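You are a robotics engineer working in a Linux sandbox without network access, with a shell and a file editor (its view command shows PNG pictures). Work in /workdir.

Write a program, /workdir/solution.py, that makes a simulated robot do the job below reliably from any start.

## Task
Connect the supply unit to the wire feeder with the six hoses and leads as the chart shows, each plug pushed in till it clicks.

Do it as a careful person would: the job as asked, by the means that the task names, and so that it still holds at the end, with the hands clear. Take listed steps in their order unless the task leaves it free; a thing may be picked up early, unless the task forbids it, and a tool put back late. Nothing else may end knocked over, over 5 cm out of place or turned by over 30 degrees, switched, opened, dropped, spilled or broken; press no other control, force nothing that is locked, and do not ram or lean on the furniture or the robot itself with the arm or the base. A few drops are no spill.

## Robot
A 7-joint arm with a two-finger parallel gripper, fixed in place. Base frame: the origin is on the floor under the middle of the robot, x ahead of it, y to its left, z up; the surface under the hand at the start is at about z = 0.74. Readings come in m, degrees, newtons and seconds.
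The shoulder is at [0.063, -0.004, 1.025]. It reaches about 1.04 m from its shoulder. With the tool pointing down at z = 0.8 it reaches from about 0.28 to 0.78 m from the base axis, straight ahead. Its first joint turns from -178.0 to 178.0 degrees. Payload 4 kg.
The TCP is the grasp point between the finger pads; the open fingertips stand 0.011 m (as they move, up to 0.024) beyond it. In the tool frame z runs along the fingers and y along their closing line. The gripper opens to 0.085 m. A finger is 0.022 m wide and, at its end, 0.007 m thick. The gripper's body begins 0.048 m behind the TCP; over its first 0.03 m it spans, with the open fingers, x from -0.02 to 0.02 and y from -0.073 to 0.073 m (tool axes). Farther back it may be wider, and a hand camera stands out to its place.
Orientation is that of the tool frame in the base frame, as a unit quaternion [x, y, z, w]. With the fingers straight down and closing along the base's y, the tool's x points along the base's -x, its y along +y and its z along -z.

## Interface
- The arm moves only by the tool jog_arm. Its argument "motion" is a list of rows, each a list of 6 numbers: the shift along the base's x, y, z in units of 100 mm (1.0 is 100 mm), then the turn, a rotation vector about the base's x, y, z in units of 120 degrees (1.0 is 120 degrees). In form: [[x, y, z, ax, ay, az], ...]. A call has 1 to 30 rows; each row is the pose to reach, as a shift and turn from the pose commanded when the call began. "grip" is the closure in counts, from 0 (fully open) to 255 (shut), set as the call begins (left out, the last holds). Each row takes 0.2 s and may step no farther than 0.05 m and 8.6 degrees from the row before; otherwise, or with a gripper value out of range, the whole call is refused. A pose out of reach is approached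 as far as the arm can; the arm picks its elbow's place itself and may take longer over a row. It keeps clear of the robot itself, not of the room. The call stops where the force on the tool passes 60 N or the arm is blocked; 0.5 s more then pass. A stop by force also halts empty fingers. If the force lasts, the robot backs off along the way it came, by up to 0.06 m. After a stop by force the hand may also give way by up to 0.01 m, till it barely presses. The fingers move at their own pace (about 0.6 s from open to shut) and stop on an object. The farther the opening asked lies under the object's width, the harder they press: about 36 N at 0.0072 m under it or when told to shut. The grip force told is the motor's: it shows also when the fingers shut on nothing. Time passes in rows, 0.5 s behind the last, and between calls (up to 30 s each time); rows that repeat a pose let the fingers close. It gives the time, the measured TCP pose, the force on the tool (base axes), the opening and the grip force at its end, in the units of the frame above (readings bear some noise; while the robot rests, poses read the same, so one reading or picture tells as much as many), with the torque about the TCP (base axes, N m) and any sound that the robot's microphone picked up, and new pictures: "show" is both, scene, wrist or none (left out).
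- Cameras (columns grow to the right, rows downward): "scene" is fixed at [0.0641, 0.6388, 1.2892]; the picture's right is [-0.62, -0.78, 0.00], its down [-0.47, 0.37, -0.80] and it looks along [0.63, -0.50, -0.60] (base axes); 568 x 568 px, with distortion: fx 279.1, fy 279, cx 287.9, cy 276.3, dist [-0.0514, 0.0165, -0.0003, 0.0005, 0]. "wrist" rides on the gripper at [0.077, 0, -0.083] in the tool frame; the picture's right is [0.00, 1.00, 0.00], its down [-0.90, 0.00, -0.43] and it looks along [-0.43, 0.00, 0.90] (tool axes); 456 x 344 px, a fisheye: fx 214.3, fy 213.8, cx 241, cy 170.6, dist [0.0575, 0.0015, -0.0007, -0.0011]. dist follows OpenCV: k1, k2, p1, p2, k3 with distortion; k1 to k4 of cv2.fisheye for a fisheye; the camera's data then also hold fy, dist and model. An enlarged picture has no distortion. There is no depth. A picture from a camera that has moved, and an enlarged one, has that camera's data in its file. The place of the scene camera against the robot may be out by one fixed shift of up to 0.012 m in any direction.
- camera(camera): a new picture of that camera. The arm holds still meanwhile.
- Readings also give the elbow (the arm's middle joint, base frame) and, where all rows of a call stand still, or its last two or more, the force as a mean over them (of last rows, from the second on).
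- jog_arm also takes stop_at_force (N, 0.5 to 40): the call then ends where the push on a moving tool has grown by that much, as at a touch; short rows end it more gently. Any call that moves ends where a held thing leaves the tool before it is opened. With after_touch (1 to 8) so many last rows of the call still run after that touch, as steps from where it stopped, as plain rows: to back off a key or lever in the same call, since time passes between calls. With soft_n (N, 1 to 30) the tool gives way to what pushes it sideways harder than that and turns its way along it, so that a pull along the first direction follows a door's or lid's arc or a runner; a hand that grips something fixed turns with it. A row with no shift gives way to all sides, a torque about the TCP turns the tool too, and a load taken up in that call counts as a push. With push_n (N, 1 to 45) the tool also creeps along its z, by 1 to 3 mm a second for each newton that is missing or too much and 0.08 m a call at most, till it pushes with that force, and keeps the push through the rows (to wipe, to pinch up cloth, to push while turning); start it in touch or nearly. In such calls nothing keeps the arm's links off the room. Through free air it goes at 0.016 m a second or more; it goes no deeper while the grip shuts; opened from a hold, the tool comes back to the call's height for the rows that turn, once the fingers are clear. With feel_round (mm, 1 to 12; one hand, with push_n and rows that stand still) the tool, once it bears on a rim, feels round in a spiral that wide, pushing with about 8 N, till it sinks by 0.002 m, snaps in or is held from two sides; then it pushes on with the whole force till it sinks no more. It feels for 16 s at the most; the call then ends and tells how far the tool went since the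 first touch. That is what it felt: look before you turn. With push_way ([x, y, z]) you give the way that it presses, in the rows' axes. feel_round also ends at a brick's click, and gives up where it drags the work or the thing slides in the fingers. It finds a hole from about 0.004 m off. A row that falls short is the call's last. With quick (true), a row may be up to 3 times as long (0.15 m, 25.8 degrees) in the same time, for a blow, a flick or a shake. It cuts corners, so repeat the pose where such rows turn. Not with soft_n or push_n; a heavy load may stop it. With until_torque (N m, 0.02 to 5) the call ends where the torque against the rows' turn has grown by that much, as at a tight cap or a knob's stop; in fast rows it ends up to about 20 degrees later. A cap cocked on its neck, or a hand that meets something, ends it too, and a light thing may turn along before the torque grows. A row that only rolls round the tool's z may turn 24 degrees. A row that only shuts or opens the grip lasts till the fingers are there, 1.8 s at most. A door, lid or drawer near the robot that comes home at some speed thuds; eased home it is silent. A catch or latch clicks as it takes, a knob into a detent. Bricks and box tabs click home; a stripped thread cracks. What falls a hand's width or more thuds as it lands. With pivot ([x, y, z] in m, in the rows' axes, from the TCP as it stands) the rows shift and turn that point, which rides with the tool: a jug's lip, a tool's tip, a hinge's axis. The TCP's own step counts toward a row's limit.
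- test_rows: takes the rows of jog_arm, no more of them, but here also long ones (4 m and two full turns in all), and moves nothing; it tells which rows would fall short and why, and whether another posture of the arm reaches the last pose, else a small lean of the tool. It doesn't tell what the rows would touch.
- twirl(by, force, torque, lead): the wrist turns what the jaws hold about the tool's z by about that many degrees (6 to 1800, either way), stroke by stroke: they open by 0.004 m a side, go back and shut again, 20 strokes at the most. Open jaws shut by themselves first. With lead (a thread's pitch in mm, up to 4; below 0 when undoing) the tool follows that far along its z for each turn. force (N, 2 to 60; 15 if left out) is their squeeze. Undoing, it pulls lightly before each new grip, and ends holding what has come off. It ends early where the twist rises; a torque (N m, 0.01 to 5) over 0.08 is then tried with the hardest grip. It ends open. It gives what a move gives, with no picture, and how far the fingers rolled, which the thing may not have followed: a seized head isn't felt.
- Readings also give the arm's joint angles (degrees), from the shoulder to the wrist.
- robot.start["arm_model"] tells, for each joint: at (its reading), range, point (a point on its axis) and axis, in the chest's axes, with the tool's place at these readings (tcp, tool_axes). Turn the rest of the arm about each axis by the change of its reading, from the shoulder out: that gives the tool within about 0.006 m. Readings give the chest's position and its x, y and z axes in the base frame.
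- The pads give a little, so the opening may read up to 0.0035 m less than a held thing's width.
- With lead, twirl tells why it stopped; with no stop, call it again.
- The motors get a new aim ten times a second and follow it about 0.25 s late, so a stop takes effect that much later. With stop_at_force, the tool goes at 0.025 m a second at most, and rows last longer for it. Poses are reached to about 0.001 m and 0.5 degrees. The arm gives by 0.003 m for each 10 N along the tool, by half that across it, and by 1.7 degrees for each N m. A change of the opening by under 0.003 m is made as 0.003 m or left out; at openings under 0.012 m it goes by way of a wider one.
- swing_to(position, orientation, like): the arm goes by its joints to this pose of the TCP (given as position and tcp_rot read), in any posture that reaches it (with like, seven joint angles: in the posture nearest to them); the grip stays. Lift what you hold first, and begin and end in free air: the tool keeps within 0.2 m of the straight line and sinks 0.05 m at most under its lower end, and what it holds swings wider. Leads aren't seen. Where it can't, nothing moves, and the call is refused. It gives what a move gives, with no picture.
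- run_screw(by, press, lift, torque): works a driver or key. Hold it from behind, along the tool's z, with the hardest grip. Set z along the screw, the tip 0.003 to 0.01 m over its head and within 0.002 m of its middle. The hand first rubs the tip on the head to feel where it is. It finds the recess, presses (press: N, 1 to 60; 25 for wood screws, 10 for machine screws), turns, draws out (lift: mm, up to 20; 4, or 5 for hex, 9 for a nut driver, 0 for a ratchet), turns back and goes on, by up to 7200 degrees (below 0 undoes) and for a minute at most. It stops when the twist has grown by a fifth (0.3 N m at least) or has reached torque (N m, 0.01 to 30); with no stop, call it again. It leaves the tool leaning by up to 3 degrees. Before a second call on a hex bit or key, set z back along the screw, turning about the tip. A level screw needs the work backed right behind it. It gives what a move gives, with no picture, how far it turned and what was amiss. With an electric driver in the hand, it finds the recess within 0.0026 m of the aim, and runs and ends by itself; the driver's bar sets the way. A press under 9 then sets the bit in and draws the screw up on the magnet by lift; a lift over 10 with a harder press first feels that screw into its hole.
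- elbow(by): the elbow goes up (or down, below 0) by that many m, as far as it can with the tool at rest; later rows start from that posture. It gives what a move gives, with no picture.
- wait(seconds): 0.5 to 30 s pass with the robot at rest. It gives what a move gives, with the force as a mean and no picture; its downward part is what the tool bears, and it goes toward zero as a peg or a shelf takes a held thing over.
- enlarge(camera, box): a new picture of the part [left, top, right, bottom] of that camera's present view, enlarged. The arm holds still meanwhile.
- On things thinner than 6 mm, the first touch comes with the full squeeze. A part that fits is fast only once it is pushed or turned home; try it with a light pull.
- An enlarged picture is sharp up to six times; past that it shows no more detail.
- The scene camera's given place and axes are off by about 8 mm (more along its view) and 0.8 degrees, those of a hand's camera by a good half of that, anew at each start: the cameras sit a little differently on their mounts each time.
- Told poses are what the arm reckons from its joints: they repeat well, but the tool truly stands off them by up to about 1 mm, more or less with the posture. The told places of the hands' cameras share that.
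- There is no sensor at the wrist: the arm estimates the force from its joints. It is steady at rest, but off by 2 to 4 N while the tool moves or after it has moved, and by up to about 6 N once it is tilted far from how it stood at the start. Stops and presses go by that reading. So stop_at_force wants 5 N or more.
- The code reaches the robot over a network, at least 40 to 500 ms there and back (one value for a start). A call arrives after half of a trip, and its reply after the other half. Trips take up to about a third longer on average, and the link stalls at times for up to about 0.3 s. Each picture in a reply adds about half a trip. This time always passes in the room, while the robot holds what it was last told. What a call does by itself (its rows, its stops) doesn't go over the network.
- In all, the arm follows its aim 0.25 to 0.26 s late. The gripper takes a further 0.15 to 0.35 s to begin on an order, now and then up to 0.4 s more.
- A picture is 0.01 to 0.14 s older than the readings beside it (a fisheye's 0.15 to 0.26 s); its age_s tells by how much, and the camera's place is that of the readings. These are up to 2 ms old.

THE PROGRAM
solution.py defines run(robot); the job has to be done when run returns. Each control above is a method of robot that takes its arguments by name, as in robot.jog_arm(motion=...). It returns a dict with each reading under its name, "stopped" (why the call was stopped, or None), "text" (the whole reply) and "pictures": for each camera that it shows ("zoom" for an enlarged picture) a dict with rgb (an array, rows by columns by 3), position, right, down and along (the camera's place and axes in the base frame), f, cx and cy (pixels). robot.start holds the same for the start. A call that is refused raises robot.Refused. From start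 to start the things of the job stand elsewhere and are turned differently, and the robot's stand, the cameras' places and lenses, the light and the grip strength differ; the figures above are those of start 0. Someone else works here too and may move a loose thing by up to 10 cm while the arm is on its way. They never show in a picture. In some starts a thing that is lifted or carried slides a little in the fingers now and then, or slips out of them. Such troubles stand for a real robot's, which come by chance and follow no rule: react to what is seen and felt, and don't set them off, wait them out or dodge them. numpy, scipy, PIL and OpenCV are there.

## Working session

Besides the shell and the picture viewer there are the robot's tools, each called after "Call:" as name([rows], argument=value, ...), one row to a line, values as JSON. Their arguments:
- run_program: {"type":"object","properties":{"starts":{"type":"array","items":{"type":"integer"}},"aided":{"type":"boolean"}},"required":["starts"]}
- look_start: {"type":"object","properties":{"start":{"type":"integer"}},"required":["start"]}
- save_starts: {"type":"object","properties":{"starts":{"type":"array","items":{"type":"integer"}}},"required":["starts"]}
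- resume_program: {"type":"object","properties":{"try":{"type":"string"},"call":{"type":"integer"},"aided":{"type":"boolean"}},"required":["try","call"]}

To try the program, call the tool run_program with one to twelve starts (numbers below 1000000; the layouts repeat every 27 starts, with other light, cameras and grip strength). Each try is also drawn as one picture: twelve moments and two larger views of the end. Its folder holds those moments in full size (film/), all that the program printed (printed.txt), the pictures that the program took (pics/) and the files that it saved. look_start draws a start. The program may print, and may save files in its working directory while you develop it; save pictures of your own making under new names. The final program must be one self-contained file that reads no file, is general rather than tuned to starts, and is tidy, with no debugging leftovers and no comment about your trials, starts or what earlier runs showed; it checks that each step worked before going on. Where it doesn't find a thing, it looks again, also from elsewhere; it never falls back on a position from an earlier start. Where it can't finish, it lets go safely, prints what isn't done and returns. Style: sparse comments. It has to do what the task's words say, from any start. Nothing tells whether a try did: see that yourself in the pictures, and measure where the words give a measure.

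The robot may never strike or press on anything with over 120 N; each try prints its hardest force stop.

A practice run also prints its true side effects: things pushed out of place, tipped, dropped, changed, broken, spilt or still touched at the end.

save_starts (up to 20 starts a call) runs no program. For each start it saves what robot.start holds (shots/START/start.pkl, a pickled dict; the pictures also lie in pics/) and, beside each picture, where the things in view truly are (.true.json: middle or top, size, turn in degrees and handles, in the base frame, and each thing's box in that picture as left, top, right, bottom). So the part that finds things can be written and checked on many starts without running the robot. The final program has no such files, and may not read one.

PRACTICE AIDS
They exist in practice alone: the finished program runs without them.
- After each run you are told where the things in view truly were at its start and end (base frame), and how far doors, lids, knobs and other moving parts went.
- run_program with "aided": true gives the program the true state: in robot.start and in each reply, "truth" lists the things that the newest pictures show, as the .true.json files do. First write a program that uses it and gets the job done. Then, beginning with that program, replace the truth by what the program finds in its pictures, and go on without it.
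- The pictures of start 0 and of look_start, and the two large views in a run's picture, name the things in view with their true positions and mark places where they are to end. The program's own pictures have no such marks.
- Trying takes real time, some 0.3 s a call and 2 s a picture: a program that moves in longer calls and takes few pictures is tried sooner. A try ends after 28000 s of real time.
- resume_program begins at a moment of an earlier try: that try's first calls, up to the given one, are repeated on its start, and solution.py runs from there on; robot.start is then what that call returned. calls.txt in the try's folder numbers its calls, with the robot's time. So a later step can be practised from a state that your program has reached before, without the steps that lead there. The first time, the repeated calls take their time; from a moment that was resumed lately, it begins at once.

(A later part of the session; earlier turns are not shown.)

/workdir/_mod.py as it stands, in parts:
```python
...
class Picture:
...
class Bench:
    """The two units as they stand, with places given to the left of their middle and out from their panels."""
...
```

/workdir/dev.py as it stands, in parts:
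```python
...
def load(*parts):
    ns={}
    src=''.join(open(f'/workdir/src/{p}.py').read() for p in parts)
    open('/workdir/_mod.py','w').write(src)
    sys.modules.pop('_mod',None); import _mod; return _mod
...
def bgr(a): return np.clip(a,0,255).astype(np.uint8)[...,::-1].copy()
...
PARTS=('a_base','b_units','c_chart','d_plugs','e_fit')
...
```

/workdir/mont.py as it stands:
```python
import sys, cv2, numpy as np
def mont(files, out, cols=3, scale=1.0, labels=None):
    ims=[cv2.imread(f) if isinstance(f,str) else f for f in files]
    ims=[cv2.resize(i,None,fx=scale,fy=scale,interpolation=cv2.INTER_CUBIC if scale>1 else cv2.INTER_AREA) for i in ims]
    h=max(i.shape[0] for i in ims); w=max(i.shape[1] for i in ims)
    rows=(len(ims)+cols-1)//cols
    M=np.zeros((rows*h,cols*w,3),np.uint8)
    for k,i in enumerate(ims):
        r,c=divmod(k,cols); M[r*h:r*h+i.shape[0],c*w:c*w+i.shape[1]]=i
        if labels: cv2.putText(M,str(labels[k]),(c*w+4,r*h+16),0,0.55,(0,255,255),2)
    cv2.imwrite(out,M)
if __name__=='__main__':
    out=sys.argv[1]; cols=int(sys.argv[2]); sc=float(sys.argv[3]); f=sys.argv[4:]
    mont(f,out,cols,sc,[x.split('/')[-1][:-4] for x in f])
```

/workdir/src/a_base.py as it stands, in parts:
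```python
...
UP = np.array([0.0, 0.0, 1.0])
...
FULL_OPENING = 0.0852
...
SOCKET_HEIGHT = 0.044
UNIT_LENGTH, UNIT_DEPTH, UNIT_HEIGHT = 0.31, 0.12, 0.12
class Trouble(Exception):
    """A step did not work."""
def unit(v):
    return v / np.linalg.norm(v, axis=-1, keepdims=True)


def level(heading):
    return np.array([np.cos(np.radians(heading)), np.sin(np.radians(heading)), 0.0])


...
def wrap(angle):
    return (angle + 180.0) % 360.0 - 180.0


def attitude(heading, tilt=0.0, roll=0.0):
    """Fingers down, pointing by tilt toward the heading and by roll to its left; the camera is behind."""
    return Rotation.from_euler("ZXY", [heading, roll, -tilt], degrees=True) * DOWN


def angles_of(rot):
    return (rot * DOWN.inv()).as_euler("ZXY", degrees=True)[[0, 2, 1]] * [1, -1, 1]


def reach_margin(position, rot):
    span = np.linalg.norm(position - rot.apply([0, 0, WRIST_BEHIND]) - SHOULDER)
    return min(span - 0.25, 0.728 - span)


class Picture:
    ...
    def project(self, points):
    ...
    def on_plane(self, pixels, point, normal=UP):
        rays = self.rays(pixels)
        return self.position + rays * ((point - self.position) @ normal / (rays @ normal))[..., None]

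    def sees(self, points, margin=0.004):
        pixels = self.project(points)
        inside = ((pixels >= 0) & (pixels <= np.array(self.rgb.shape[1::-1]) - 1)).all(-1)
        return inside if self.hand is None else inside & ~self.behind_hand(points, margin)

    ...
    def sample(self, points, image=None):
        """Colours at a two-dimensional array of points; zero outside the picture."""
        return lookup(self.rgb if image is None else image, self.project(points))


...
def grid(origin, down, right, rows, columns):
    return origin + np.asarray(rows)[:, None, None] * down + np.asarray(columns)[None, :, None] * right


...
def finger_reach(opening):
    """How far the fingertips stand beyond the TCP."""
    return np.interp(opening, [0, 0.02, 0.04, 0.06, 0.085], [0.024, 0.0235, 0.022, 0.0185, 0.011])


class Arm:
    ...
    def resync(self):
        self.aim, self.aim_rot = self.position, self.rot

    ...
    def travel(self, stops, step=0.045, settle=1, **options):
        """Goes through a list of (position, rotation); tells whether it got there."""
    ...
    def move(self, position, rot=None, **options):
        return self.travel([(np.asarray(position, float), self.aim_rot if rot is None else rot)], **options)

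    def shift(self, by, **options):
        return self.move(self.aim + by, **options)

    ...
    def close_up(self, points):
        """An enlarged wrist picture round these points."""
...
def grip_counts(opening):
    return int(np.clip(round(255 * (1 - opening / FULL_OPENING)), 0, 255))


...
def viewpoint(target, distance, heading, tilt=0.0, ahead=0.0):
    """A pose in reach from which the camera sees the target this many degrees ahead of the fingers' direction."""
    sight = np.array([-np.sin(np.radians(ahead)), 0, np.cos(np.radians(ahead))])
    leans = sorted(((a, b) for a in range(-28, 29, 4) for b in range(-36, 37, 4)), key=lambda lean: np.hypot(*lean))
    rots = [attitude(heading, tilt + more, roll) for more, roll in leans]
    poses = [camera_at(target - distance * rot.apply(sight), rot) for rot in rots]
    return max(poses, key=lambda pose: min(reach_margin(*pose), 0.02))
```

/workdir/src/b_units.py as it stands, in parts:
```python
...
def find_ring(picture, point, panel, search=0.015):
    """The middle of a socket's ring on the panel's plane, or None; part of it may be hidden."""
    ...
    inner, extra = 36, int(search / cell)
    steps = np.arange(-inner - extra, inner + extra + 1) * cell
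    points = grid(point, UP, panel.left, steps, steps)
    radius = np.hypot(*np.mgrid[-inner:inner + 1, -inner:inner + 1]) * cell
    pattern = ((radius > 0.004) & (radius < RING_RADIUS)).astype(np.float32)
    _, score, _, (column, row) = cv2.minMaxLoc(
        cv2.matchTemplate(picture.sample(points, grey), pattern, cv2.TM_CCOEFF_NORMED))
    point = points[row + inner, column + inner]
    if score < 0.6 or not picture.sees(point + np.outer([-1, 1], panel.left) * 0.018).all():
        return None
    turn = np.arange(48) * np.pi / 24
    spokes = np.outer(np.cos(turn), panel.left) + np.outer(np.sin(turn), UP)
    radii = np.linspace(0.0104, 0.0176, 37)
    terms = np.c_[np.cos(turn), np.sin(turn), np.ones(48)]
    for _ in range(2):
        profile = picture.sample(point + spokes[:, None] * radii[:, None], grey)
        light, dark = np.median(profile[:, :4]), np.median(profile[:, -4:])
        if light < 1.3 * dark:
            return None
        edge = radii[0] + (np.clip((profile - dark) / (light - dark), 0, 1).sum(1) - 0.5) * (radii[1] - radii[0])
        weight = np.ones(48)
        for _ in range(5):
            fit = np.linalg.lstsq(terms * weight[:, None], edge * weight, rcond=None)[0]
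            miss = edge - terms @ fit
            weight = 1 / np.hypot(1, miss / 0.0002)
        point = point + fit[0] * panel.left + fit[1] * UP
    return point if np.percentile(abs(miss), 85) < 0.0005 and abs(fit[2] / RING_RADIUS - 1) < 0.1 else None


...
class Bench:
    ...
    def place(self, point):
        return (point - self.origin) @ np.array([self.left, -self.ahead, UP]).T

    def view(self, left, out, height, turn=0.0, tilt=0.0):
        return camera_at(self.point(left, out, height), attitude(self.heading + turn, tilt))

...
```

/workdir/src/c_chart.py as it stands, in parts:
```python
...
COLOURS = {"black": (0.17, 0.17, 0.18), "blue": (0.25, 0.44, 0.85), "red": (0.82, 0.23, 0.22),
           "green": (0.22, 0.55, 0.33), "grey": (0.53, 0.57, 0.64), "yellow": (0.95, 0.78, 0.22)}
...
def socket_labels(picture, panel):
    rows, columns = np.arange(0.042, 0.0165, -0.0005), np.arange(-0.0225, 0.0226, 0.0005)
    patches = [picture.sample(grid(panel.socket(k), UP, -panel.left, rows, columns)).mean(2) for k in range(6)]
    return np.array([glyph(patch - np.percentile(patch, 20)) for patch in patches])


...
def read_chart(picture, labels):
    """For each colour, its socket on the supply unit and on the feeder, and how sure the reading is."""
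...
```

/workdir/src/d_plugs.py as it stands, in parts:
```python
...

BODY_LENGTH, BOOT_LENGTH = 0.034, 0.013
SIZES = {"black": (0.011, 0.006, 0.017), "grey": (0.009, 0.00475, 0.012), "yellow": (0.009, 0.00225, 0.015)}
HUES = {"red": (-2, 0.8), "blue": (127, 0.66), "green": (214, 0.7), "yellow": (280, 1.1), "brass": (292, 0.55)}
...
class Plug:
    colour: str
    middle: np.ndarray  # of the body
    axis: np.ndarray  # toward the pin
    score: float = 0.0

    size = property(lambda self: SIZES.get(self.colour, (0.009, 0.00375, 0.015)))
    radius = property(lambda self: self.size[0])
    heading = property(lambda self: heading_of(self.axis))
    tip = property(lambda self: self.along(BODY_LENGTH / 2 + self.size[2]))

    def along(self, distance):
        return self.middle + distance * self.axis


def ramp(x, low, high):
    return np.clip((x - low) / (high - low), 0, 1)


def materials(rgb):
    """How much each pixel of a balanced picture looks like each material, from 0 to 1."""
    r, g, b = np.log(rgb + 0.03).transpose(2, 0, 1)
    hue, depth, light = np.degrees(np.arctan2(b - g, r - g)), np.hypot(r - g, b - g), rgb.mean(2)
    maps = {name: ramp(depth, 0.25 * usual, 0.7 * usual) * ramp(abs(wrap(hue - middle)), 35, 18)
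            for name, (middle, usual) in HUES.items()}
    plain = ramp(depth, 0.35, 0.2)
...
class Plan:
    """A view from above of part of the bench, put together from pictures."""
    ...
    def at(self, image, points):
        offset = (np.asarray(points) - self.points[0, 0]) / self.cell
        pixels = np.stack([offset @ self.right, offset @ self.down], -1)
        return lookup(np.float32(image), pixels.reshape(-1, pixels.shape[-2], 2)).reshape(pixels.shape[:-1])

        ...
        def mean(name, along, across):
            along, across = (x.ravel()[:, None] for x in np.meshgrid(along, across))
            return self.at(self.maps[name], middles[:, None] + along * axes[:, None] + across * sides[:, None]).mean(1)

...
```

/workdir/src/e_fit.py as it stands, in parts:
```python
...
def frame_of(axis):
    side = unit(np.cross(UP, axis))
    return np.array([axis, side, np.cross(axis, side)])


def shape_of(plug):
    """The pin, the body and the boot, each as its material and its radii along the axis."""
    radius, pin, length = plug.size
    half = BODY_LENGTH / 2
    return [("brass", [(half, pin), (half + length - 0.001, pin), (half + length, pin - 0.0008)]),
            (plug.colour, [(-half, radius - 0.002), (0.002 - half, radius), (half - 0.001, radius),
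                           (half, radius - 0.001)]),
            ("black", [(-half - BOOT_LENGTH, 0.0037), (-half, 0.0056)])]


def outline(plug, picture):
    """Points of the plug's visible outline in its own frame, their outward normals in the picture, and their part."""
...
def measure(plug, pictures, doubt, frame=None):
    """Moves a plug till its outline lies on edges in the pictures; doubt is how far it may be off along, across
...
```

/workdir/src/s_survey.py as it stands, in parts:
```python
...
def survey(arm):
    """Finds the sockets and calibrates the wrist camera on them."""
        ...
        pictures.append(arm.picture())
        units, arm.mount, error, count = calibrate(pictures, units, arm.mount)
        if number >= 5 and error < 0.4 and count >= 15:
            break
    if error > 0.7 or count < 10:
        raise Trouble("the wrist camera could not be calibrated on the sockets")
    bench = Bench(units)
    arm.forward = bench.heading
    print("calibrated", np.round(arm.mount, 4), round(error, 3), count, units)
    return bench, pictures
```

```bash
cd /workdir && python3 - <<'E'
s=open('/workdir/src/d_plugs.py').read()
s=s.replace("0.034, 0.013","0.034, 0.014").replace('{"black": (0.011, 0.006, 0.017), "grey": (0.009, 0.00475, 0.012), "yellow": (0.009, 0.00225, 0.015)}','{"black": (0.011, 0.00595, 0.016), "grey": (0.009, 0.0047, 0.011), "yellow": (0.009, 0.00215, 0.014)}').replace("(0.009, 0.00375, 0.015)","(0.009, 0.00355, 0.014)")
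s=s.replace('''        return self.middle + distance * self.axis
''','''        return self.middle + distance * self.axis

    def in_tool(self, position, rot):
        return Plug(self.colour, rot.inv().apply(self.middle - position), rot.inv().apply(self.axis), self.score)

    def in_room(self, position, rot):
        return Plug(self.colour, position + rot.apply(self.middle), rot.apply(self.axis), self.score)

    def distance(self, points):
        """From the stretch between boot and pin, seen from above."""
        along = np.clip((points - self.middle) @ self.axis, -0.025, 0.024)
        return np.linalg.norm((points - self.middle - along[..., None] * self.axis)[..., :2], axis=-1)
''')
open('/workdir/src/d_plugs.py','w').write(s)
s=open('/workdir/src/e_fit.py').read()
s=s.replace("pin - 0.0008","pin - 0.001").replace("0.0037), (-half, 0.0056)","0.004), (-half, 0.006)")
open('/workdir/src/e_fit.py','w').write(s)
E
cat > src/f_grasp.py <<'E'

# ---------------------------------------------------------------- choosing a grasp

FIRM_DEPTH = 0.0018


def hand_points(opening):
    """Points on the outside of the hand, the wrist and its cameras, in the tool frame."""
    behind = np.array([0, 8, 12, 25, 38, 44, 51, 65, 80, 94, 105, 115, 140, 170]) / 1000
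    half = opening / 2
    wide = np.interp(behind, [0, 0.008, 0.012, 0.038, 0.044, 0.051, 0.094, 0.105, 0.115],
                     [half + 0.007, half + 0.008, half + 0.013, half + 0.019, half + 0.031, half + 0.034,
                      0.0665, 0.0665, 0.045])
    thick = np.interp(behind, [0.038, 0.044, 0.105, 0.115], [0.0115, 0.0195, 0.0195, 0.04])
    points = [[a * x, b * y, finger_reach(opening) - z] for x, y, z in zip(thick, wide, behind)
              for a, b in ((1, 1), (1, -1), (-1, 1), (-1, -1), (1, 0.4), (1, -0.4), (-1, 0.4), (-1, -0.4))]
    points += [[x, y, z] for x in (0.055, 0.08, 0.104) for y in (-0.022, 0.022) for z in (-0.068, -0.09, -0.115)]
    points += [[x, y, -0.14] for x in (0.05, 0.085) for y in (-0.048, 0.048)]
    return np.array(points)


@dataclass
class Grasp:
    position: np.ndarray
    rot: Rotation
    opening: float
    cost: float
    firm: bool


class Scene:
    """What the hand has to keep clear of."""

    def __init__(self, bench, filled):
        self.bench = bench
        self.blocks = [[[u - UNIT_LENGTH / 2, -UNIT_DEPTH, -1], [u + UNIT_LENGTH / 2, 0, UNIT_HEIGHT]]
                       for u in (bench.place(panel.middle)[0] for panel in bench.units)]
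        for socket in filled:
            u = bench.place(socket)[0]
            self.blocks.append([[u - 0.01, 0, SOCKET_HEIGHT - 0.01], [u + 0.01, 0.06, SOCKET_HEIGHT + 0.01]])
        self.blocks = np.array(self.blocks)

    def room(self, position, rot, opening):
        """The least distance between the hand and a unit or a seated plug."""
        points = self.bench.place(position + rot.apply(hand_points(opening)))[:, None]
        return np.maximum(self.blocks[:, 0] - points, points - self.blocks[:, 1]).max(2).min()

    def seating(self, held, socket, panel):
        """The tool's rotation for pushing a held plug home, or None where the hand can't get there."""
        tilt = np.degrees(np.arctan2(held.axis[2], -held.axis[0]))
        best, least = None, np.inf
        for roll in range(-24, 25, 3):
            rot = attitude(panel.heading, tilt, roll)
            rot = Rotation.from_rotvec(np.cross(rot.apply(held.axis), panel.ahead)) * rot
            home = socket - rot.apply(held.along(BODY_LENGTH / 2))
            margin = min(reach_margin(home + 0.014 * panel.ahead, rot), 0.035)
            cost = abs(roll) - 1000 * margin
            if cost < least and margin > 0.004 and self.room(home, rot, 2 * held.radius) > 0.0015:
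                best, least = rot, cost
        return best

    def grasps(self, plug, plan, others, socket=None, panel=None):
        """Ways to take a plug, the best first; firm ones will do for seating it in the socket."""
        opening = 2 * plug.radius + 0.007
        clutter = (1 - plan.maps["table"]) * (plug.distance(plan.points) > plug.radius + 0.0015)
        solid = np.zeros_like(clutter)
        for other in others:
            solid += other.distance(plan.points) < other.radius + 0.001
        pitch = np.degrees(np.arcsin(plug.axis[2]))
        found = []
        for along in (-0.004, -0.009, -0.014, 0.001, 0.008, 0.015):
            for tilt in (6, 11, 17, 0, -8):
                held = Plug(plug.colour, np.zeros(3), np.array([-np.cos(np.radians(tilt)), 0, np.sin(np.radians(tilt))]))
                held.middle = [0, 0, finger_reach(0.02) - 0.005] - along * held.axis
                seats = socket is not None and self.seating(held, socket, panel) is not None
                for turn, roll in ((t, r) for t in (0, 180) for r in (0, -6, 6, -12, 12, -17, 17, -22, 22, -28, 28)):
                    rot = attitude(plug.heading + turn, tilt + (pitch if turn == 0 else -pitch), roll)
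                    grasp = self.lowered(plug.along(along), rot, opening, plan, clutter, solid)
                    if grasp and abs(wrap(plug.heading + turn - self.bench.heading)) < 150:
                        grasp.firm &= seats and turn == 0
                        grasp.cost += (0.03 * abs(roll) + 0.04 * abs(tilt - 6) + 70 * abs(along + 0.004)
                                       + 0.3 * (turn > 0) + 2 * (socket is not None and not grasp.firm))
                        found.append(grasp)
        return sorted(found, key=lambda grasp: grasp.cost)

    def lowered(self, point, rot, opening, plan, clutter, solid):
        """A grasp at this point with the fingertips as far past it as the table and the leads on it allow."""
        x, y, z = rot.as_matrix().T
        across = opening / 2 + np.array([-0.002, 0.0005, 0.003, 0.0055, 0.008])
        prints = [grid(point, x, side * y, np.linspace(-0.012, 0.012, 9), across) for side in (-1, 1)]
        crowded = max(plan.at(clutter, p).mean() for p in prints)
        blocked = max(plan.at(solid, p).mean() for p in prints)
        lowest = point[2] - self.bench.table - 0.011 * abs(x[2]) - (opening / 2 + 0.007) * abs(y[2])
        floor = 0.0052 if crowded > 0.1 else 0.001
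        depth = min((lowest - floor) / -z[2], 0.0055)
        position = point + (depth - finger_reach(opening)) * z
        if (depth < -0.002 or blocked > 0.04 or reach_margin(position, rot) < 0.006
                or reach_margin(position - 0.04 * z, rot) < 0.002 or self.room(position, rot, opening) < 0.003):
            return None
        return Grasp(position, rot, opening, 400 * (0.0055 - depth) + 2 * crowded, depth > FIRM_DEPTH)
E
cat > src/g_job.py <<'E'

# ---------------------------------------------------------------- the job

LEAD_LENGTH = 0.54
SIDES = ("supply unit", "wire feeder")


@dataclass(eq=False)
class Socket:
    side: int
    index: int
    colour: str
    panel: Unit
    filled: bool = False
    tries: int = 0

    point = property(lambda self: self.panel.socket(self.index))

    def __str__(self):
        return f"the {self.colour} plug in socket {self.index + 1} of the {SIDES[self.side]}"


class Job:
    def __init__(self, arm, bench, wiring):
        self.arm, self.bench = arm, bench
        self.sockets = [Socket(side, indices[side], colour, bench.units[side])
                        for colour, indices in wiring.items() for side in (0, 1)]
        self.sockets.sort(key=lambda socket: abs(bench.place(socket.point)[0]))

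    scene = property(lambda self: Scene(self.bench, [s.point for s in self.sockets if s.filled]))

    def go(self, position, rot, **options):
        """Takes the empty hand to a pose by way of free air."""
        arm, safe = self.arm, self.bench.table + 0.18
        stops = [(np.r_[arm.aim[:2], safe], arm.aim_rot)] if arm.aim[2] < safe - 0.02 else []
        if position[2] < safe - 0.02:
            stops.append((np.r_[position[:2], safe], rot))
        return arm.travel(stops + [(position, rot)], **options)

    def overview(self):
        arm, bench = self.arm, self.bench
        arm.grip(FULL_OPENING)
        pictures = []
        for u in sorted((0.26, -0.26), key=lambda u: abs(u - bench.place(arm.position)[0])):
            self.go(*viewpoint(bench.point(u, 0.23), 0.46, bench.heading, -6, 6))
            pictures.append(arm.close_up([bench.point(u + a, b) for a in (-0.26, 0.26) for b in (0.0, 0.46)]))
        self.plan = Plan(bench, pictures, (-0.6, 0.6), (-0.06, 0.48))
        self.loose = self.loose_plugs(self.plan, pictures)
        DEV.plan(self)  #dev

    def loose_plugs(self, plan, pictures):
        loose = []
        for colour in COLOURS:
            sockets = [s for s in self.sockets if s.colour == colour]
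            seated = [p.on_plane(p.project(s.point - 0.017 * s.panel.ahead), self.bench.point(0, 0, 0.009))
                      for s in sockets if s.filled for p in pictures]
            plugs = [plug for plug in plan.plugs(colour, 0.33)
                     if all(np.linalg.norm(plug.middle - point) > 0.03 for point in seated)]
            loose += plugs[:sum(not s.filled for s in sockets)]
        return loose

    def plug_for(self, socket):
        way = 1 if socket.side == 0 else -1
        plugs = [plug for plug in self.loose if plug.colour == socket.colour]
        return max(plugs, key=lambda plug: way * self.bench.place(plug.middle)[0], default=None)

    def take(self, plug, socket=None):
        """Grasps a plug; returns it in the tool frame, and the grasp."""
        arm, bench = self.arm, self.bench
        others = [other for other in self.loose if other is not plug]
        target = (socket.point, socket.panel) if socket else ()
        heading = bench.heading + np.clip(wrap(plug.heading - bench.heading), -120, 120)
        self.go(*viewpoint(plug.middle, 0.21, heading, 0, 6))
        top = arm.close_up([plug.middle + 0.055 * level(a) for a in range(0, 360, 45)])
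        u, v, _ = bench.place(plug.middle)
        plan = Plan(bench, [top], (u - 0.07, u + 0.07), (v - 0.07, v + 0.07), 0.001)
        near = [p for p in plan.plugs(plug.colour) if np.linalg.norm(p.middle - plug.middle) < 0.025]
        if not near:
            raise Trouble(f"the {plug.colour} plug is no longer where it lay")
        plug = near[0]
        plug.middle[2] = bench.table + plug.radius
        plug = measure(plug, [top], [0.003, 0.002, 0.005, 0.08, 0.1])
        DEV.fit("top", plug, top, self)  #dev
        grasps = self.scene.grasps(plug, plan, others, *target)
        if not grasps:
            raise Trouble(f"there is no room for the fingers beside the {plug.colour} plug")
        grasp = grasps[0]
        down = grasp.rot.apply(UP)
        arm.travel([(grasp.position - 0.09 * down, grasp.rot), (grasp.position - 0.038 * down, grasp.rot)],
                   grip=grip_counts(grasp.opening), settle=2)
        close = arm.close_up([plug.middle + 0.035 * level(a) for a in range(0, 360, 45)])
        again = measure(plug, [top, close], [0.0015, 0.0015, 0.004, 0.04, 0.1])
        DEV.fit("near", again, close, self)  #dev
        if measure(again, [close], [0.0005, 0.0005, 0.0005, 0.01, 0.01]).score < 0.4:
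            raise Trouble(f"the {plug.colour} plug has moved")
        plug = again
        grasp = min(self.scene.grasps(plug, plan, others, *target) or [grasp],
                    key=lambda g: g.cost + 3 * (g.rot * grasp.rot.inv()).magnitude())
        DEV.say("grasp", angles_of(grasp.rot), grasp.cost, grasp.firm, bench.place(grasp.position))  #dev
        down = grasp.rot.apply(UP)
        arm.move(grasp.position - 0.025 * down, grasp.rot, settle=0)
        arm.move(grasp.position, step=0.004, stop_at_force=12)
        DEV.say("down", arm.rot.inv().apply(arm.position - grasp.position), arm.force)  #dev
        if (grasp.position - arm.position) @ down > 0.004:
            raise Trouble(f"the fingers met something beside the {plug.colour} plug")
        arm.grip(0)
        DEV.say("shut", arm.opening, arm.force)  #dev
        if not self.holds(plug):
            raise Trouble(f"the {plug.colour} plug was missed")
        held = plug.in_tool(arm.position, arm.rot)
        held.middle[1], held.axis = 0.0, unit(held.axis * [1, 0, 1])
        return held, grasp

    def holds(self, plug):
        return abs(self.arm.opening - 2 * plug.radius) < 0.003

    def let_go(self):
        arm = self.arm
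        arm.resync()
        arm.grip(min(arm.opening + 0.011, FULL_OPENING))
        arm.shift(-0.045 * arm.rot.apply(UP), step=0.015, settle=0)

    def carry(self, held, stops):
        if not self.arm.travel(stops, step=0.02, stop_at_force=18) and self.arm.reply["stopped"]:
            raise Trouble(f"the {held.colour} lead is caught")
        if not self.holds(held):
            raise Trouble(f"the {held.colour} plug slipped out")

    def look_in_hand(self, held, doubt, also=()):
        arm = self.arm
        plug = held.in_room(arm.position, arm.rot)
        picture = arm.close_up([plug.along(-0.045), plug.along(0.045), *also])
        side = arm.rot.apply([0, 1, 0])
        frame = np.array([plug.axis, side, np.cross(plug.axis, side)])
        plug = measure(plug, [picture], doubt, frame)
        DEV.fit("hand", plug, picture, self)  #dev
        found = plug.in_tool(arm.position, arm.rot)
        DEV.say("  in hand", found.middle, found.axis, "tip moved", (found.tip - held.tip) * 1000)  #dev
        return found, picture

    def connect(self, held, socket):
        arm, bench, ahead = self.arm, self.bench, socket.panel.ahead

        def before(gap, rise=0.0):
            rot = self.scene.seating(held, socket.point, socket.panel)
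            if rot is None:
                raise Trouble(f"the {held.colour} plug sits badly in the fingers")
            return hole - gap * ahead + rise * UP - rot.apply(held.tip), rot

        hole = socket.point
        lifted = arm.aim - 0.02 * arm.rot.apply(UP)
        high = before(0.08, 0.03)
        self.carry(held, [(lifted, arm.aim_rot), (np.r_[lifted[:2], high[0][2]], arm.aim_rot), high,
                          before(0.07, 0.005)])
        held, _ = self.look_in_hand(held, [0.004, 0.0007, 0.003, 0.02, 0.1])
        arm.move(*before(0.016), step=0.02, settle=2)
        held, picture = self.look_in_hand(held, [0.001, 0.0005, 0.001, 0.01, 0.03], [hole + 0.02 * UP])
        ring = find_ring(picture, hole, socket.panel, 0.003)
        DEV.say("ring", None if ring is None else (bench.place(ring) - bench.place(hole)) * 1000)  #dev
        if ring is not None:
            hole = ring
        arm.move(*before(0.004), step=0.005, settle=2)
        DEV.say("lined", (bench.place(arm.position) - bench.place(arm.aim)) * 1000, arm.force)  #dev
        clicks, rest = arm.clicks, arm.force
        for k in range(16):
            arm.shift((0.004 if k < 2 else 0.0025) * ahead, step=0.0015, settle=0)
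            depth = (held.in_room(arm.position, arm.rot).tip - hole) @ ahead
            push = (rest - arm.force) @ ahead
            DEV.say("  push", k, depth * 1000, push, (bench.place(held.in_room(arm.position, arm.rot).tip) - bench.place(hole)) * 1000)  #dev
            if arm.clicks > clicks or push > 32 or (push > 10 and depth < 0.003):
                break
        if arm.clicks == clicks:
            arm.shift(-(0.02 + (arm.aim - arm.position) @ ahead) * ahead, step=0.005)
            raise Trouble(f"{socket} did not click")
        socket.filled = True
        self.let_go()

    def work(self):
        for socket in self.sockets:
            DEV.say("=====", socket)  #dev
            self.overview()
            plug = self.plug_for(socket)
            try:
                held, grasp = self.take(plug, socket)
                self.connect(held, socket)
            except Trouble as trouble:
                print(trouble)
                self.let_go()
        self.overview()


def run(robot):
    arm = Arm(robot)
    bench, wiring = survey(arm)
    Job(arm, bench, wiring).work()
E
python3 - <<'E'
s=open('/workdir/src/s_survey.py').read()
i=s.index('    print("calibrated"')
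s=s[:i]+'''    DEV.say("calibrated", arm.mount, error, count, units)  #dev
    return bench, read_wiring(arm, bench)


def read_wiring(arm, bench):
    readings = []
    for aside, out, height, tilt in ((0, 0.13, 0.45, 42), (0.03, 0.16, 0.42, 46), (-0.03, 0.1, 0.47, 38)):
        labels = []
        for panel in bench.units:
            arm.move(*viewpoint(panel.middle + aside * panel.left, 0.3 + aside, panel.heading, 36, 14))
            labels.append(socket_labels(arm.close_up([panel.socket(0) + 0.03 * panel.left,
                                                      panel.socket(5) - 0.03 * panel.left]), panel))
        arm.move(*bench.view(aside, out, height, 0, tilt))
        chart = arm.close_up([bench.point(a, -0.24, b) for a in (-0.21, 0.21) for b in (0.13, 0.33)])
        wiring, sure = read_chart(chart, labels)
        DEV.say("chart", wiring, sure)  #dev
        if wiring and (sure > 0.15 or wiring in readings):
            return wiring
        readings.append(wiring)
    raise Trouble("the chart could not be read")
'''
open('/workdir/src/s_survey.py','w').write(s)
s=open('/workdir/src/b_units.py').read()
s=s.replace('''        profile = picture.sample(point + spokes[:, None] * radii[:, None], grey)
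        light, dark = np.median(profile[:, :4]), np.median(profile[:, -4:])
''','''        clear = picture.sees(point + spokes * 0.016, margin=0.0005)
        if clear.sum() < 20:
            return None
        profile = picture.sample(point + spokes[clear, None] * radii[:, None], grey)
        terms = np.c_[np.cos(turn), np.sin(turn), np.ones(48)][clear]
        light, dark = np.median(profile[:, :4]), np.median(profile[:, -4:])
''').replace('''    terms = np.c_[np.cos(turn), np.sin(turn), np.ones(48)]
    for''','''    for''').replace("weight = np.ones(48)","weight = np.ones(len(edge))")
s=s.replace('''    if score < 0.6 or not picture.sees(point + np.outer([-1, 1], panel.left) * 0.018).all():
''','''    if score < 0.6:
''')
open('/workdir/src/b_units.py','w').write(s)
E
cat > src/dev_rec.py <<'E'


class _Rec:
    def __init__(self, robot):
        self._r = robot; self.start = robot.start; self.Refused = robot.Refused; self.log = []
    def __getattr__(self, name):
        f = getattr(self._r, name)
        def g(**kw):
            out = f(**kw)
            self.log.append((name, kw, out))
            if out.get("stopped") or "out of reach" in out.get("text", "") or "heard" in out.get("text", ""):
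                DEV.say("  !", name, out.get("stopped"), [l for l in out["text"].splitlines() if l.startswith(("heard", "out of"))])
            return out
        return g


class DEV:
    rec = None
    out = None
    n = 0
    @staticmethod
    def say(*a):
        def f(x):
            if isinstance(x, (float, np.floating)): return "%.4g" % x
            if isinstance(x, np.ndarray): return "[" + " ".join("%.4g" % (round(v, 4) if abs(v) < 0.1 else round(v, 3) if abs(v) < 1 else round(v, 1)) for v in x.ravel()) + "]"
            return str(x)
        if DEV.out: print("%d" % len(DEV.rec.log), *[f(x) for x in a], file=DEV.out, flush=True)
    @staticmethod
    def save(name, im):
        if DEV.out: cv2.imwrite("d%03d_%s.jpg" % (len(DEV.rec.log), name), im)
    @staticmethod
    def plan(job):
        pl = job.plan; im = cv2.resize(np.clip(pl.rgb * 210, 0, 255).astype(np.uint8)[..., ::-1], None, fx=1.5, fy=1.5)
        px = lambda q: (int((q - pl.points[0, 0]) @ pl.right / pl.cell * 1.5), int((q - pl.points[0, 0]) @ pl.down / pl.cell * 1.5))
        for p in job.loose:
            cv2.circle(im, px(p.middle), 22, (255, 0, 255), 1); cv2.line(im, px(p.along(0.03)), px(p.along(0.045)), (255, 0, 255), 1)
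        DEV.save("plan", im)
    @staticmethod
    def fit(name, plug, p, job):
        im = np.clip(p.tones * 200, 0, 255).astype(np.uint8)[..., ::-1].copy()
        pts, n, parts = outline(plug, p)
        for q, k in zip(p.project(plug.middle + pts @ frame_of(plug.axis)), parts):
            cv2.circle(im, (int(round(q[0])), int(round(q[1]))), 1, [(255, 255, 0), (255, 0, 255), (0, 255, 0)][k], -1)
        DEV.save(name, im)
        DEV.say(name, plug.colour, plug.score, job.bench.place(plug.middle), wrap(plug.heading - job.bench.heading), np.degrees(plug.axis[2]))


_run = run
def run(robot):
    import pickle, gzip
    DEV.rec = _Rec(robot); DEV.out = open("log.txt", "w")
    try:
        _run(DEV.rec)
    finally:
        pickle.dump((robot.start, DEV.rec.log), gzip.open("rec.pkz", "wb", 1))
E
cat > build.sh <<'E'
#!/bin/bash
# build.sh [clean] [extra part]
cd /workdir/src
P="a_base.py b_units.py c_chart.py d_plugs.py e_fit.py f_grasp.py s_survey.py g_job.py"
if [ "$1" = clean ]; then cat $P | grep -v '#dev$' > ../solution.py; else cat $P $1 dev_rec.py > ../solution.py; fi
cd .. && python3 -c "import solution"
E
chmod +x build.sh; ./build.sh
```

```text
(no output)
```

Call:
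run_program(starts=[1])

```text
start 1: the program ran to its end; ended at 466 s after 227 calls; force stops 0; side effects: none; picture: runs/012_start1/film.png
truly, at the start (base frame, m): black current lead middle [0.506, 0.129, 0.745]; black plug middle [0.51, 0.428, 0.751], turned 3.0 degrees; black plug middle [0.502, -0.17, 0.751], turned 3.0 degrees; blue coolant hose middle [0.378, 0.042, 0.744]; blue plug middle [0.377, 0.34, 0.749], turned 2.0 degrees; blue plug middle [0.378, -0.256, 0.749], turned 2.0 degrees; red coolant hose middle [0.611, 0.171, 0.744]; red plug middle [0.604, 0.468, 0.749], turned 4.0 degrees; red plug middle [0.617, -0.127, 0.749], turned 3.0 degrees; green gas hose middle [0.452, 0.037, 0.744]; green plug middle [0.473, 0.334, 0.749], turned -2.0 degrees; green plug middle [0.431, -0.26, 0.749], turned -2.0 degrees; grey control lead middle [0.546, 0.205, 0.744]; grey plug middle [0.549, 0.501, 0.749], turned 1.0 degrees; grey plug middle [0.544, -0.092, 0.749], turned 1.0 degrees; yellow sensing lead middle [0.436, 0.21, 0.744]
truly, at the end (base frame, m): black current lead middle [0.487, 0.234, 0.753]; black plug middle [0.527, 0.511, 0.751], turned -19.0 degrees; black plug middle [0.629, 0.049, 0.785], turned -90.0 degrees; blue coolant hose middle [0.505, 0.196, 0.764]; blue plug middle [0.628, 0.389, 0.785], turned -91.0 degrees; blue plug middle [0.627, 0.003, 0.785], turned -99.0 degrees; red coolant hose middle [0.508, 0.136, 0.746]; red plug middle [0.553, 0.391, 0.754], turned 90.0 degrees; red plug middle [0.627, -0.125, 0.749], turned 29.0 degrees; green gas hose middle [0.45, 0.093, 0.744]; green plug middle [0.453, 0.38, 0.749], turned -13.0 degrees; green plug middle [0.576, -0.159, 0.749], turned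 -135.0 degrees; grey control lead middle [0.545, 0.204, 0.744]; grey plug middle [0.55, 0.501, 0.749], turned 179.0 degrees; grey plug middle [0.545, -0.092, 0.749], turned 23.0 degrees; yellow sensing lead middle [0.439, 0.181, 0.747]
there is no room for the fingers beside the red plug
the yellow plug sits badly in the fingers
there is no room for the fingers beside the grey plug
the green plug sits badly in the fingers
the red plug sits badly in the fingers
the yellow plug sits badly in the fingers
the green plug sits badly in the fingers
there is no room for the fingers beside the black plug
the grey plug sits badly in the fingers
```

```bash
cd /workdir; head -c 7000 runs/012_start1/log.txt; python3 mont.py v/a.png 5 0.8 $(ls runs/012_start1/d*hand.jpg | head -10)
```

```text
17 calibrated [-0.0002 -0.0077 0.0101 0.003 0.0023 0.0027] 0.166 28 [Unit(middle=array([0.64408832, 0.31955706, 0.78364624]), heading=np.float64(0.0025580830391179247)), Unit(middle=array([ 0.64422245, -0.02035975,  0.78364624]), heading=np.float64(0.022112052128880615))]
23 chart {'yellow': (5, 3), 'black': (0, 1), 'green': (3, 4), 'blue': (1, 2), 'red': (2, 0), 'grey': (4, 5)} 0.4569
23 ===== the red plug in socket 1 of the wire feeder
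30 top red 1.008 [-0.278 0.0273 0.0047] -88.65 -0.3151
32 ===== the yellow plug in socket 6 of the supply unit
39 top yellow 1.009 [0.359 0.2 0.0058] 88.36 -0.04478
41 near yellow 1.017 [0.359 0.2 0.0077] 88.37 0.2838
41 grasp [88.4 0.284 0] 0.24 True [0.355 0.2 0.0253]
43 down [-0.0002 0.0002 -0.0001] [-2 -0.2 1.9]
44 shut 0.0176 [-2 -0.6 2.7]
46 ===== the black plug in socket 2 of the wire feeder
53 top black 1.019 [-0.32 0.142 0.0081] -90.69 -0.1018
55 near black 0.9978 [-0.319 0.142 0.0103] -90.72 0.1608
55 grasp [-90.7 6.2 -0] 0.1294 True [-0.313 0.142 0.0275]
57 down [-0.0001 -0.0001 0.0005] [-0.8 1.6 3.5]
58 shut 0.0216 [-0.8 1.7 3.5]
60 hand black 0.8838 [-0.102 0.102 0.0479] -0.653 0.3199
60   in hand [-0.0039 0 0.0181] [-0.995 -0.0052 0.0962] tip moved [-0.0845 -0.16 0.459]
62 hand black 0.7517 [-0.102 0.0493 0.0437] -0.1048 -0.3953
62   in hand [-0.0038 -0.0001 0.0179] [-0.995 -0.0037 0.103] tip moved [0.163 -0.0624 0.0607]
62 ring None
63 lined [-0.406 -0.407 -0.673] [-0.6 0.4 1.3]
64   push 0 0.791 0.6996 [-0.0717 -0.791 -0.908]
65   push 1 2.691 3.9 [0.103 -2.7 -0.308]
66   push 2 5.891 4.7 [0.377 -5.9 -0.208]
67   push 3 6.756 4.9 [0.301 -6.8 0.015]
68   push 4 10.49 5.099 [0.2 -10.5 -0.108]
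69   push 5 11.06 7.099 [-0.0003 -11.1 0.115]
70   push 6 11.99 10.6 [0.225 -12 -0.0391]
71   push 7 12.68 14.9 [0.125 -12.7 -0.269]
72   ! jog_arm None ['heard: snap']
72   push 8 17.09 11 [0.262 -17.1 -0.339]
74 ===== the grey plug in socket 5 of the supply unit
81 top grey 0.7787 [0.353 0.0954 0.0062] 89.8 3.596
83 ===== the blue plug in socket 3 of the wire feeder
90 top blue 1.029 [-0.406 0.267 0.0058] -89.83 0.02921
92 near blue 1 [-0.406 0.267 0.0084] -89.92 -0.1482
92 grasp [-89.9 5.9 0] 0.1859 True [-0.4 0.267 0.0259]
94 down [-0.0001 0.0002 -0] [-1.3 -1 0.6]
95 shut 0.0176 [-1.3 -0.9 0.6]
97 hand blue 1.075 [-0.147 0.101 0.0487] -0.404 0.7354
97   in hand [-0.0037 0.0001 0.0188] [-0.996 -0.0064 0.0931] tip moved [0.129 -0.128 0.201]
99 hand blue 1.047 [-0.147 0.0462 0.0437] 0.02808 -0.1365
99   in hand [-0.0037 0.0003 0.0186] [-0.995 -0.005 0.0963] tip moved [-0.0163 0.286 -0.118]
99 ring None
100 lined [0.216 -0.275 -0.0775] [-3.1 -0.2 2.3]
101   push 0 0.131 -1 [-0.509 -0.131 -0.0651]
102   push 1 3.731 -0.7006 [0.59 -3.7 0.0349]
103   push 2 4.995 2.199 [0.329 -5 0.0626]
104   push 3 5.921 5.099 [0.368 -5.9 0.118]
105   push 4 8.957 3.599 [0.498 -9 -0.11]
106   push 5 9.921 9.299 [0.738 -9.9 -0.182]
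107   push 6 10.55 12 [0.466 -10.5 0.173]
108   ! jog_arm None ['heard: snap']
108   push 7 14.18 8.399 [0.625 -14.2 -0.155]
110 ===== the green plug in socket 4 of the supply unit
117 top green 0.9905 [0.189 0.192 0.0076] 76.11 -0.2674
119 near green 0.9707 [0.189 0.192 0.0075] 76 0.03707
119 grasp [76 0.0371 0] 2.53 True [0.186 0.193 0.0283]
121 down [-0.0004 -0.005 -0.0012] [-1.8 -1.3 6.4]
122 shut 0.0176 [-2.7 0 8.1]
124 ===== the red plug in socket 3 of the supply unit
131 top red 1.067 [0.319 0.041 0.0061] 91.25 -0.26
133 near red 1.073 [0.319 0.0412 0.0075] 91.31 0.2917
133 grasp [91.3 0.292 -17] 4.659 False [0.315 0.0477 0.0289]
135 down [0.0003 0.0006 0.0007] [-1.6 0.3 6.6]
136 shut 0.018 [0.2 1.3 5]
138 hand red 1.083 [0.192 0.1 0.0464] 0.7973 0.5781
138   in hand [-0.0052 0.0002 0.0209] [-1 0.0062 -0.0162] tip moved [-0.814 0.347 -0.316]
140 ===== the yellow plug in socket 4 of the wire feeder
147 top yellow 0.9701 [-0.238 0.216 0.0073] -91.59 -0.9759
149 near yellow 1.002 [-0.238 0.216 0.0085] -91.63 -0.4049
149 grasp [-91.6 -0.405 0] 1.714 True [-0.234 0.216 0.0284]
151 down [0.0001 0 -0.0004] [0.5 -0.2 3.5]
152 shut 0.0176 [-0.6 1.7 5.1]
154 hand yellow 1.105 [-0.192 0.101 0.0485] -0.5744 0.5701
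154   in hand [-0.0044 0.0001 0.0219] [-1 -0.0036 -0.012] tip moved [-0.411 0.016 -0.0418]
156 ===== the blue plug in socket 2 of the supply unit
163 top blue 1.059 [0.276 0.261 0.0065] 73.58 0.3722
165 near blue 1.008 [0.276 0.262 0.0085] 73.49 0.08737
165 grasp [73.5 6.1 0] 0 True [0.27 0.263 0.026]
167 down [0 -0.0005 0.0001] [-2.2 -0.2 2.3]
168 shut 0.018 [-2.2 -0.2 2.3]
170 hand blue 0.9823 [0.239 0.0992 0.0474] 0.411 0.8556
170   in hand [-0.0056 0.0001 0.0194] [-0.996 0.0056 0.0929] tip moved [-1.6 0.313 0.956]
172 hand blue 1.023 [0.239 0.0469 0.0433] -0.07265 -0.4041
172   in hand [-0.0048 -0.0001 0.0202] [-0.994 0.0051 0.105] tip moved [0.899 -0.22 1.2]
172 ring None
173 lined [-0.256 -0.282 -0.668] [-0.5 -0.7 -0.8]
174   push 0 0.4616 0.6 [-0.298 -0.462 -0.808]
175   push 1 3.522 0.8999 [0.157 -3.5 -1.6]
176   push 2 4.983 4.3 [0.0739 -5 -1.3]
177   push 3 6.143 7.5 [0.1 -6.1 -1.6]
178   push 4 9.043 7.1 [0.399 -9 -1.5]
179   push 5 9.963 11.4 [0.429 -10 -1.5]
180   push 6 10.88 15.1 [0.256 -10.9 -1.6]
181   ! jog_arm None ['heard: snap']
181   push 7 14.12 10.5 [0.254 -14.1 -1.6]
183 ===== the green plug in socket 5 of the wire feeder
190 top green 1.009 [-0.407 0.216 0.0058] -93.71 0.2124
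192 near green 0.9624 [-0.406 0.215 0.0084] -93.85 0.06131
192 grasp [-93.8 0.0613 0] 0.3141 True [-0.402 0.215 0.026]
194 down [-0.0001 0.0052 -0.0009] [-0.6 1.6 3.1]
195 shut 0.0176 [-0.5 1.5 3.2]
197 hand green 1.045 [-0.239 0.0962 0.0487] -0.1552 1.174
197   in hand [-0.0031 0.0001 0.0195] [-1 -0.0063 0.0095] tip moved [0.47 -0.112 0.649]
199 ===== the black plug in socket 1 of the supply unit
206 top black 0.98 [0.36 0.118 0.0091] 70.61 -0.03951
208 ===== the grey plug in socket 6 of the wire feeder
215 top grey 0.7431 [-0.244 0.0977 0.0061] -86.67 2.867
217 near grey 0.7176 [-0.244 0.098 0.0092] -86.81 2.644
217 grasp [-86.8 2.6 0] 1.367 True [-0.239 0.0982 0.0288]
219 down [-0.0003 -0.0004 0.0003] [-1.6 -0.3 4.5]
220 shut 0.018 [-1.3 -0.3 4.3]
```

View /workdir/v/a.png

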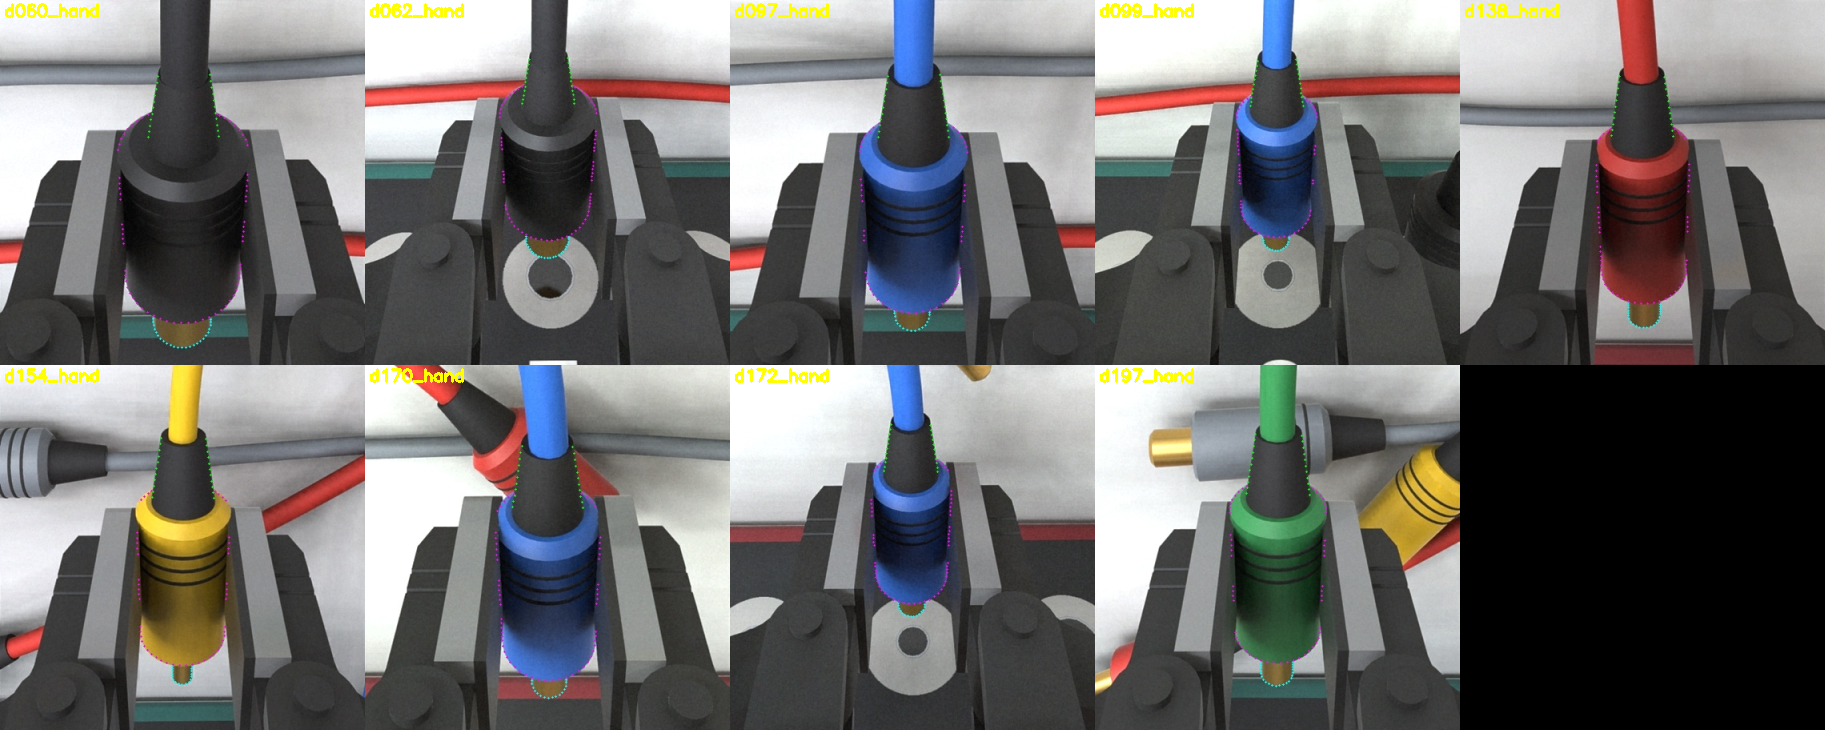

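```bash
cd /workdir && cat >> dev.py <<'E'
import re
ALL=PARTS+('f_grasp','s_survey','g_job')
def setup(M,run):
    """bench, mount, picture getter from a dev run"""
    st,log=rec(run); txt=open(f'/workdir/runs/{run}/log.txt').read()
    l=[x for x in txt.splitlines() if 'calibrated' in x][0]
    mount=np.array([float(x) for x in l.split('[')[1].split(']')[0].split()])
    units=eval(l[l.index('[Unit'):],dict(Unit=M.Unit,array=np.array,np=np))
    def pic(i):
        o=log[i-1][2]; j=i-1
        while 'grip_width' not in log[j][2] or log[j][0] in('enlarge','camera'): j-=1
        r=log[j][2]
        return M.Picture(list(o['pictures'].values())[0],mount,(np.array(r['position']),M.Rotation.from_quat(r['tcp_rot']),r['grip_width']))
    return M.Bench(units),pic,log
E
cat > /tmp/a.py <<'E'
import sys,time; sys.path.insert(0,'/workdir')
from dev import *
M=load(*ALL)
b,pic,log=setup(M,'012_start1')
ims=[]
for i,u,v in ((39,.359,.2),(81,.353,.095),(117,.189,.192),(131,.319,.041),(147,-.238,.216),(206,.36,.118),(30,-.278,.027),(215,-.244,.098)):
    p=pic(i); pl=M.Plan(b,[p],(u-.06,u+.06),(v-.05,v+.05),.001)
    ims+=[bgr(pl.rgb*200),bgr(np.dstack([1-pl.maps['table'],pl.maps['grey'],pl.maps['black']])*255)]
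    print(i,pl.rgb[50:75,60].mean(1).round(2))
mont(ims,'v/a.png',4,3)
E
python3 /tmp/a.py
```

```text
39 [0.74 0.75 0.75 0.74 0.73 0.71 0.71 0.68 0.66 0.69 0.74 0.74 0.77 0.79 0.81 0.82 0.84 0.86 0.88 0.89 0.91 0.92 0.93 0.95 0.96]
81 [0.63 0.65 0.65 0.64 0.62 0.56 0.52 0.48 0.38 0.3  0.42 0.46 0.46 0.44 0.33 0.18 0.19 0.19 0.21 0.23 0.23 0.24 0.25 0.27 0.29]
117 [0.48 0.48 0.47 0.46 0.45 0.43 0.43 0.41 0.41 0.4  0.4  0.57 0.66 0.66 0.76 0.82 0.84 0.86 0.86 0.87 0.89 0.92 0.94 0.94 0.94]
131 [0.57 0.58 0.58 0.58 0.57 0.55 0.53 0.49 0.47 0.51 0.66 0.72 0.77 0.79 0.81 0.85 0.86 0.87 0.89 0.91 0.92 0.94 0.95 0.96 0.98]
147 [0.73 0.76 0.79 0.8  0.78 0.75 0.73 0.72 0.71 0.71 0.74 0.75 0.78 0.8  0.82 0.84 0.85 0.87 0.89 0.9  0.92 0.95 0.96 0.97 0.97]
206 [0.29 0.28 0.28 0.28 0.27 0.25 0.25 0.24 0.24 0.23 0.23 0.24 0.37 0.6  0.65 0.71 0.75 0.76 0.77 0.79 0.81 0.84 0.86 0.87 0.87]
30 [0.51 0.57 0.6  0.62 0.6  0.56 0.53 0.51 0.5  0.65 0.82 0.84 0.86 0.88 0.89 0.9  0.9  0.92 0.92 0.93 0.94 0.95 0.95 0.96 0.96]
215 [0.68 0.7  0.72 0.71 0.69 0.66 0.64 0.61 0.57 0.69 0.74 0.74 0.74 0.74 0.74 0.72 0.71 0.69 0.68 0.64 0.62 0.59 0.56 0.52 0.47]
```

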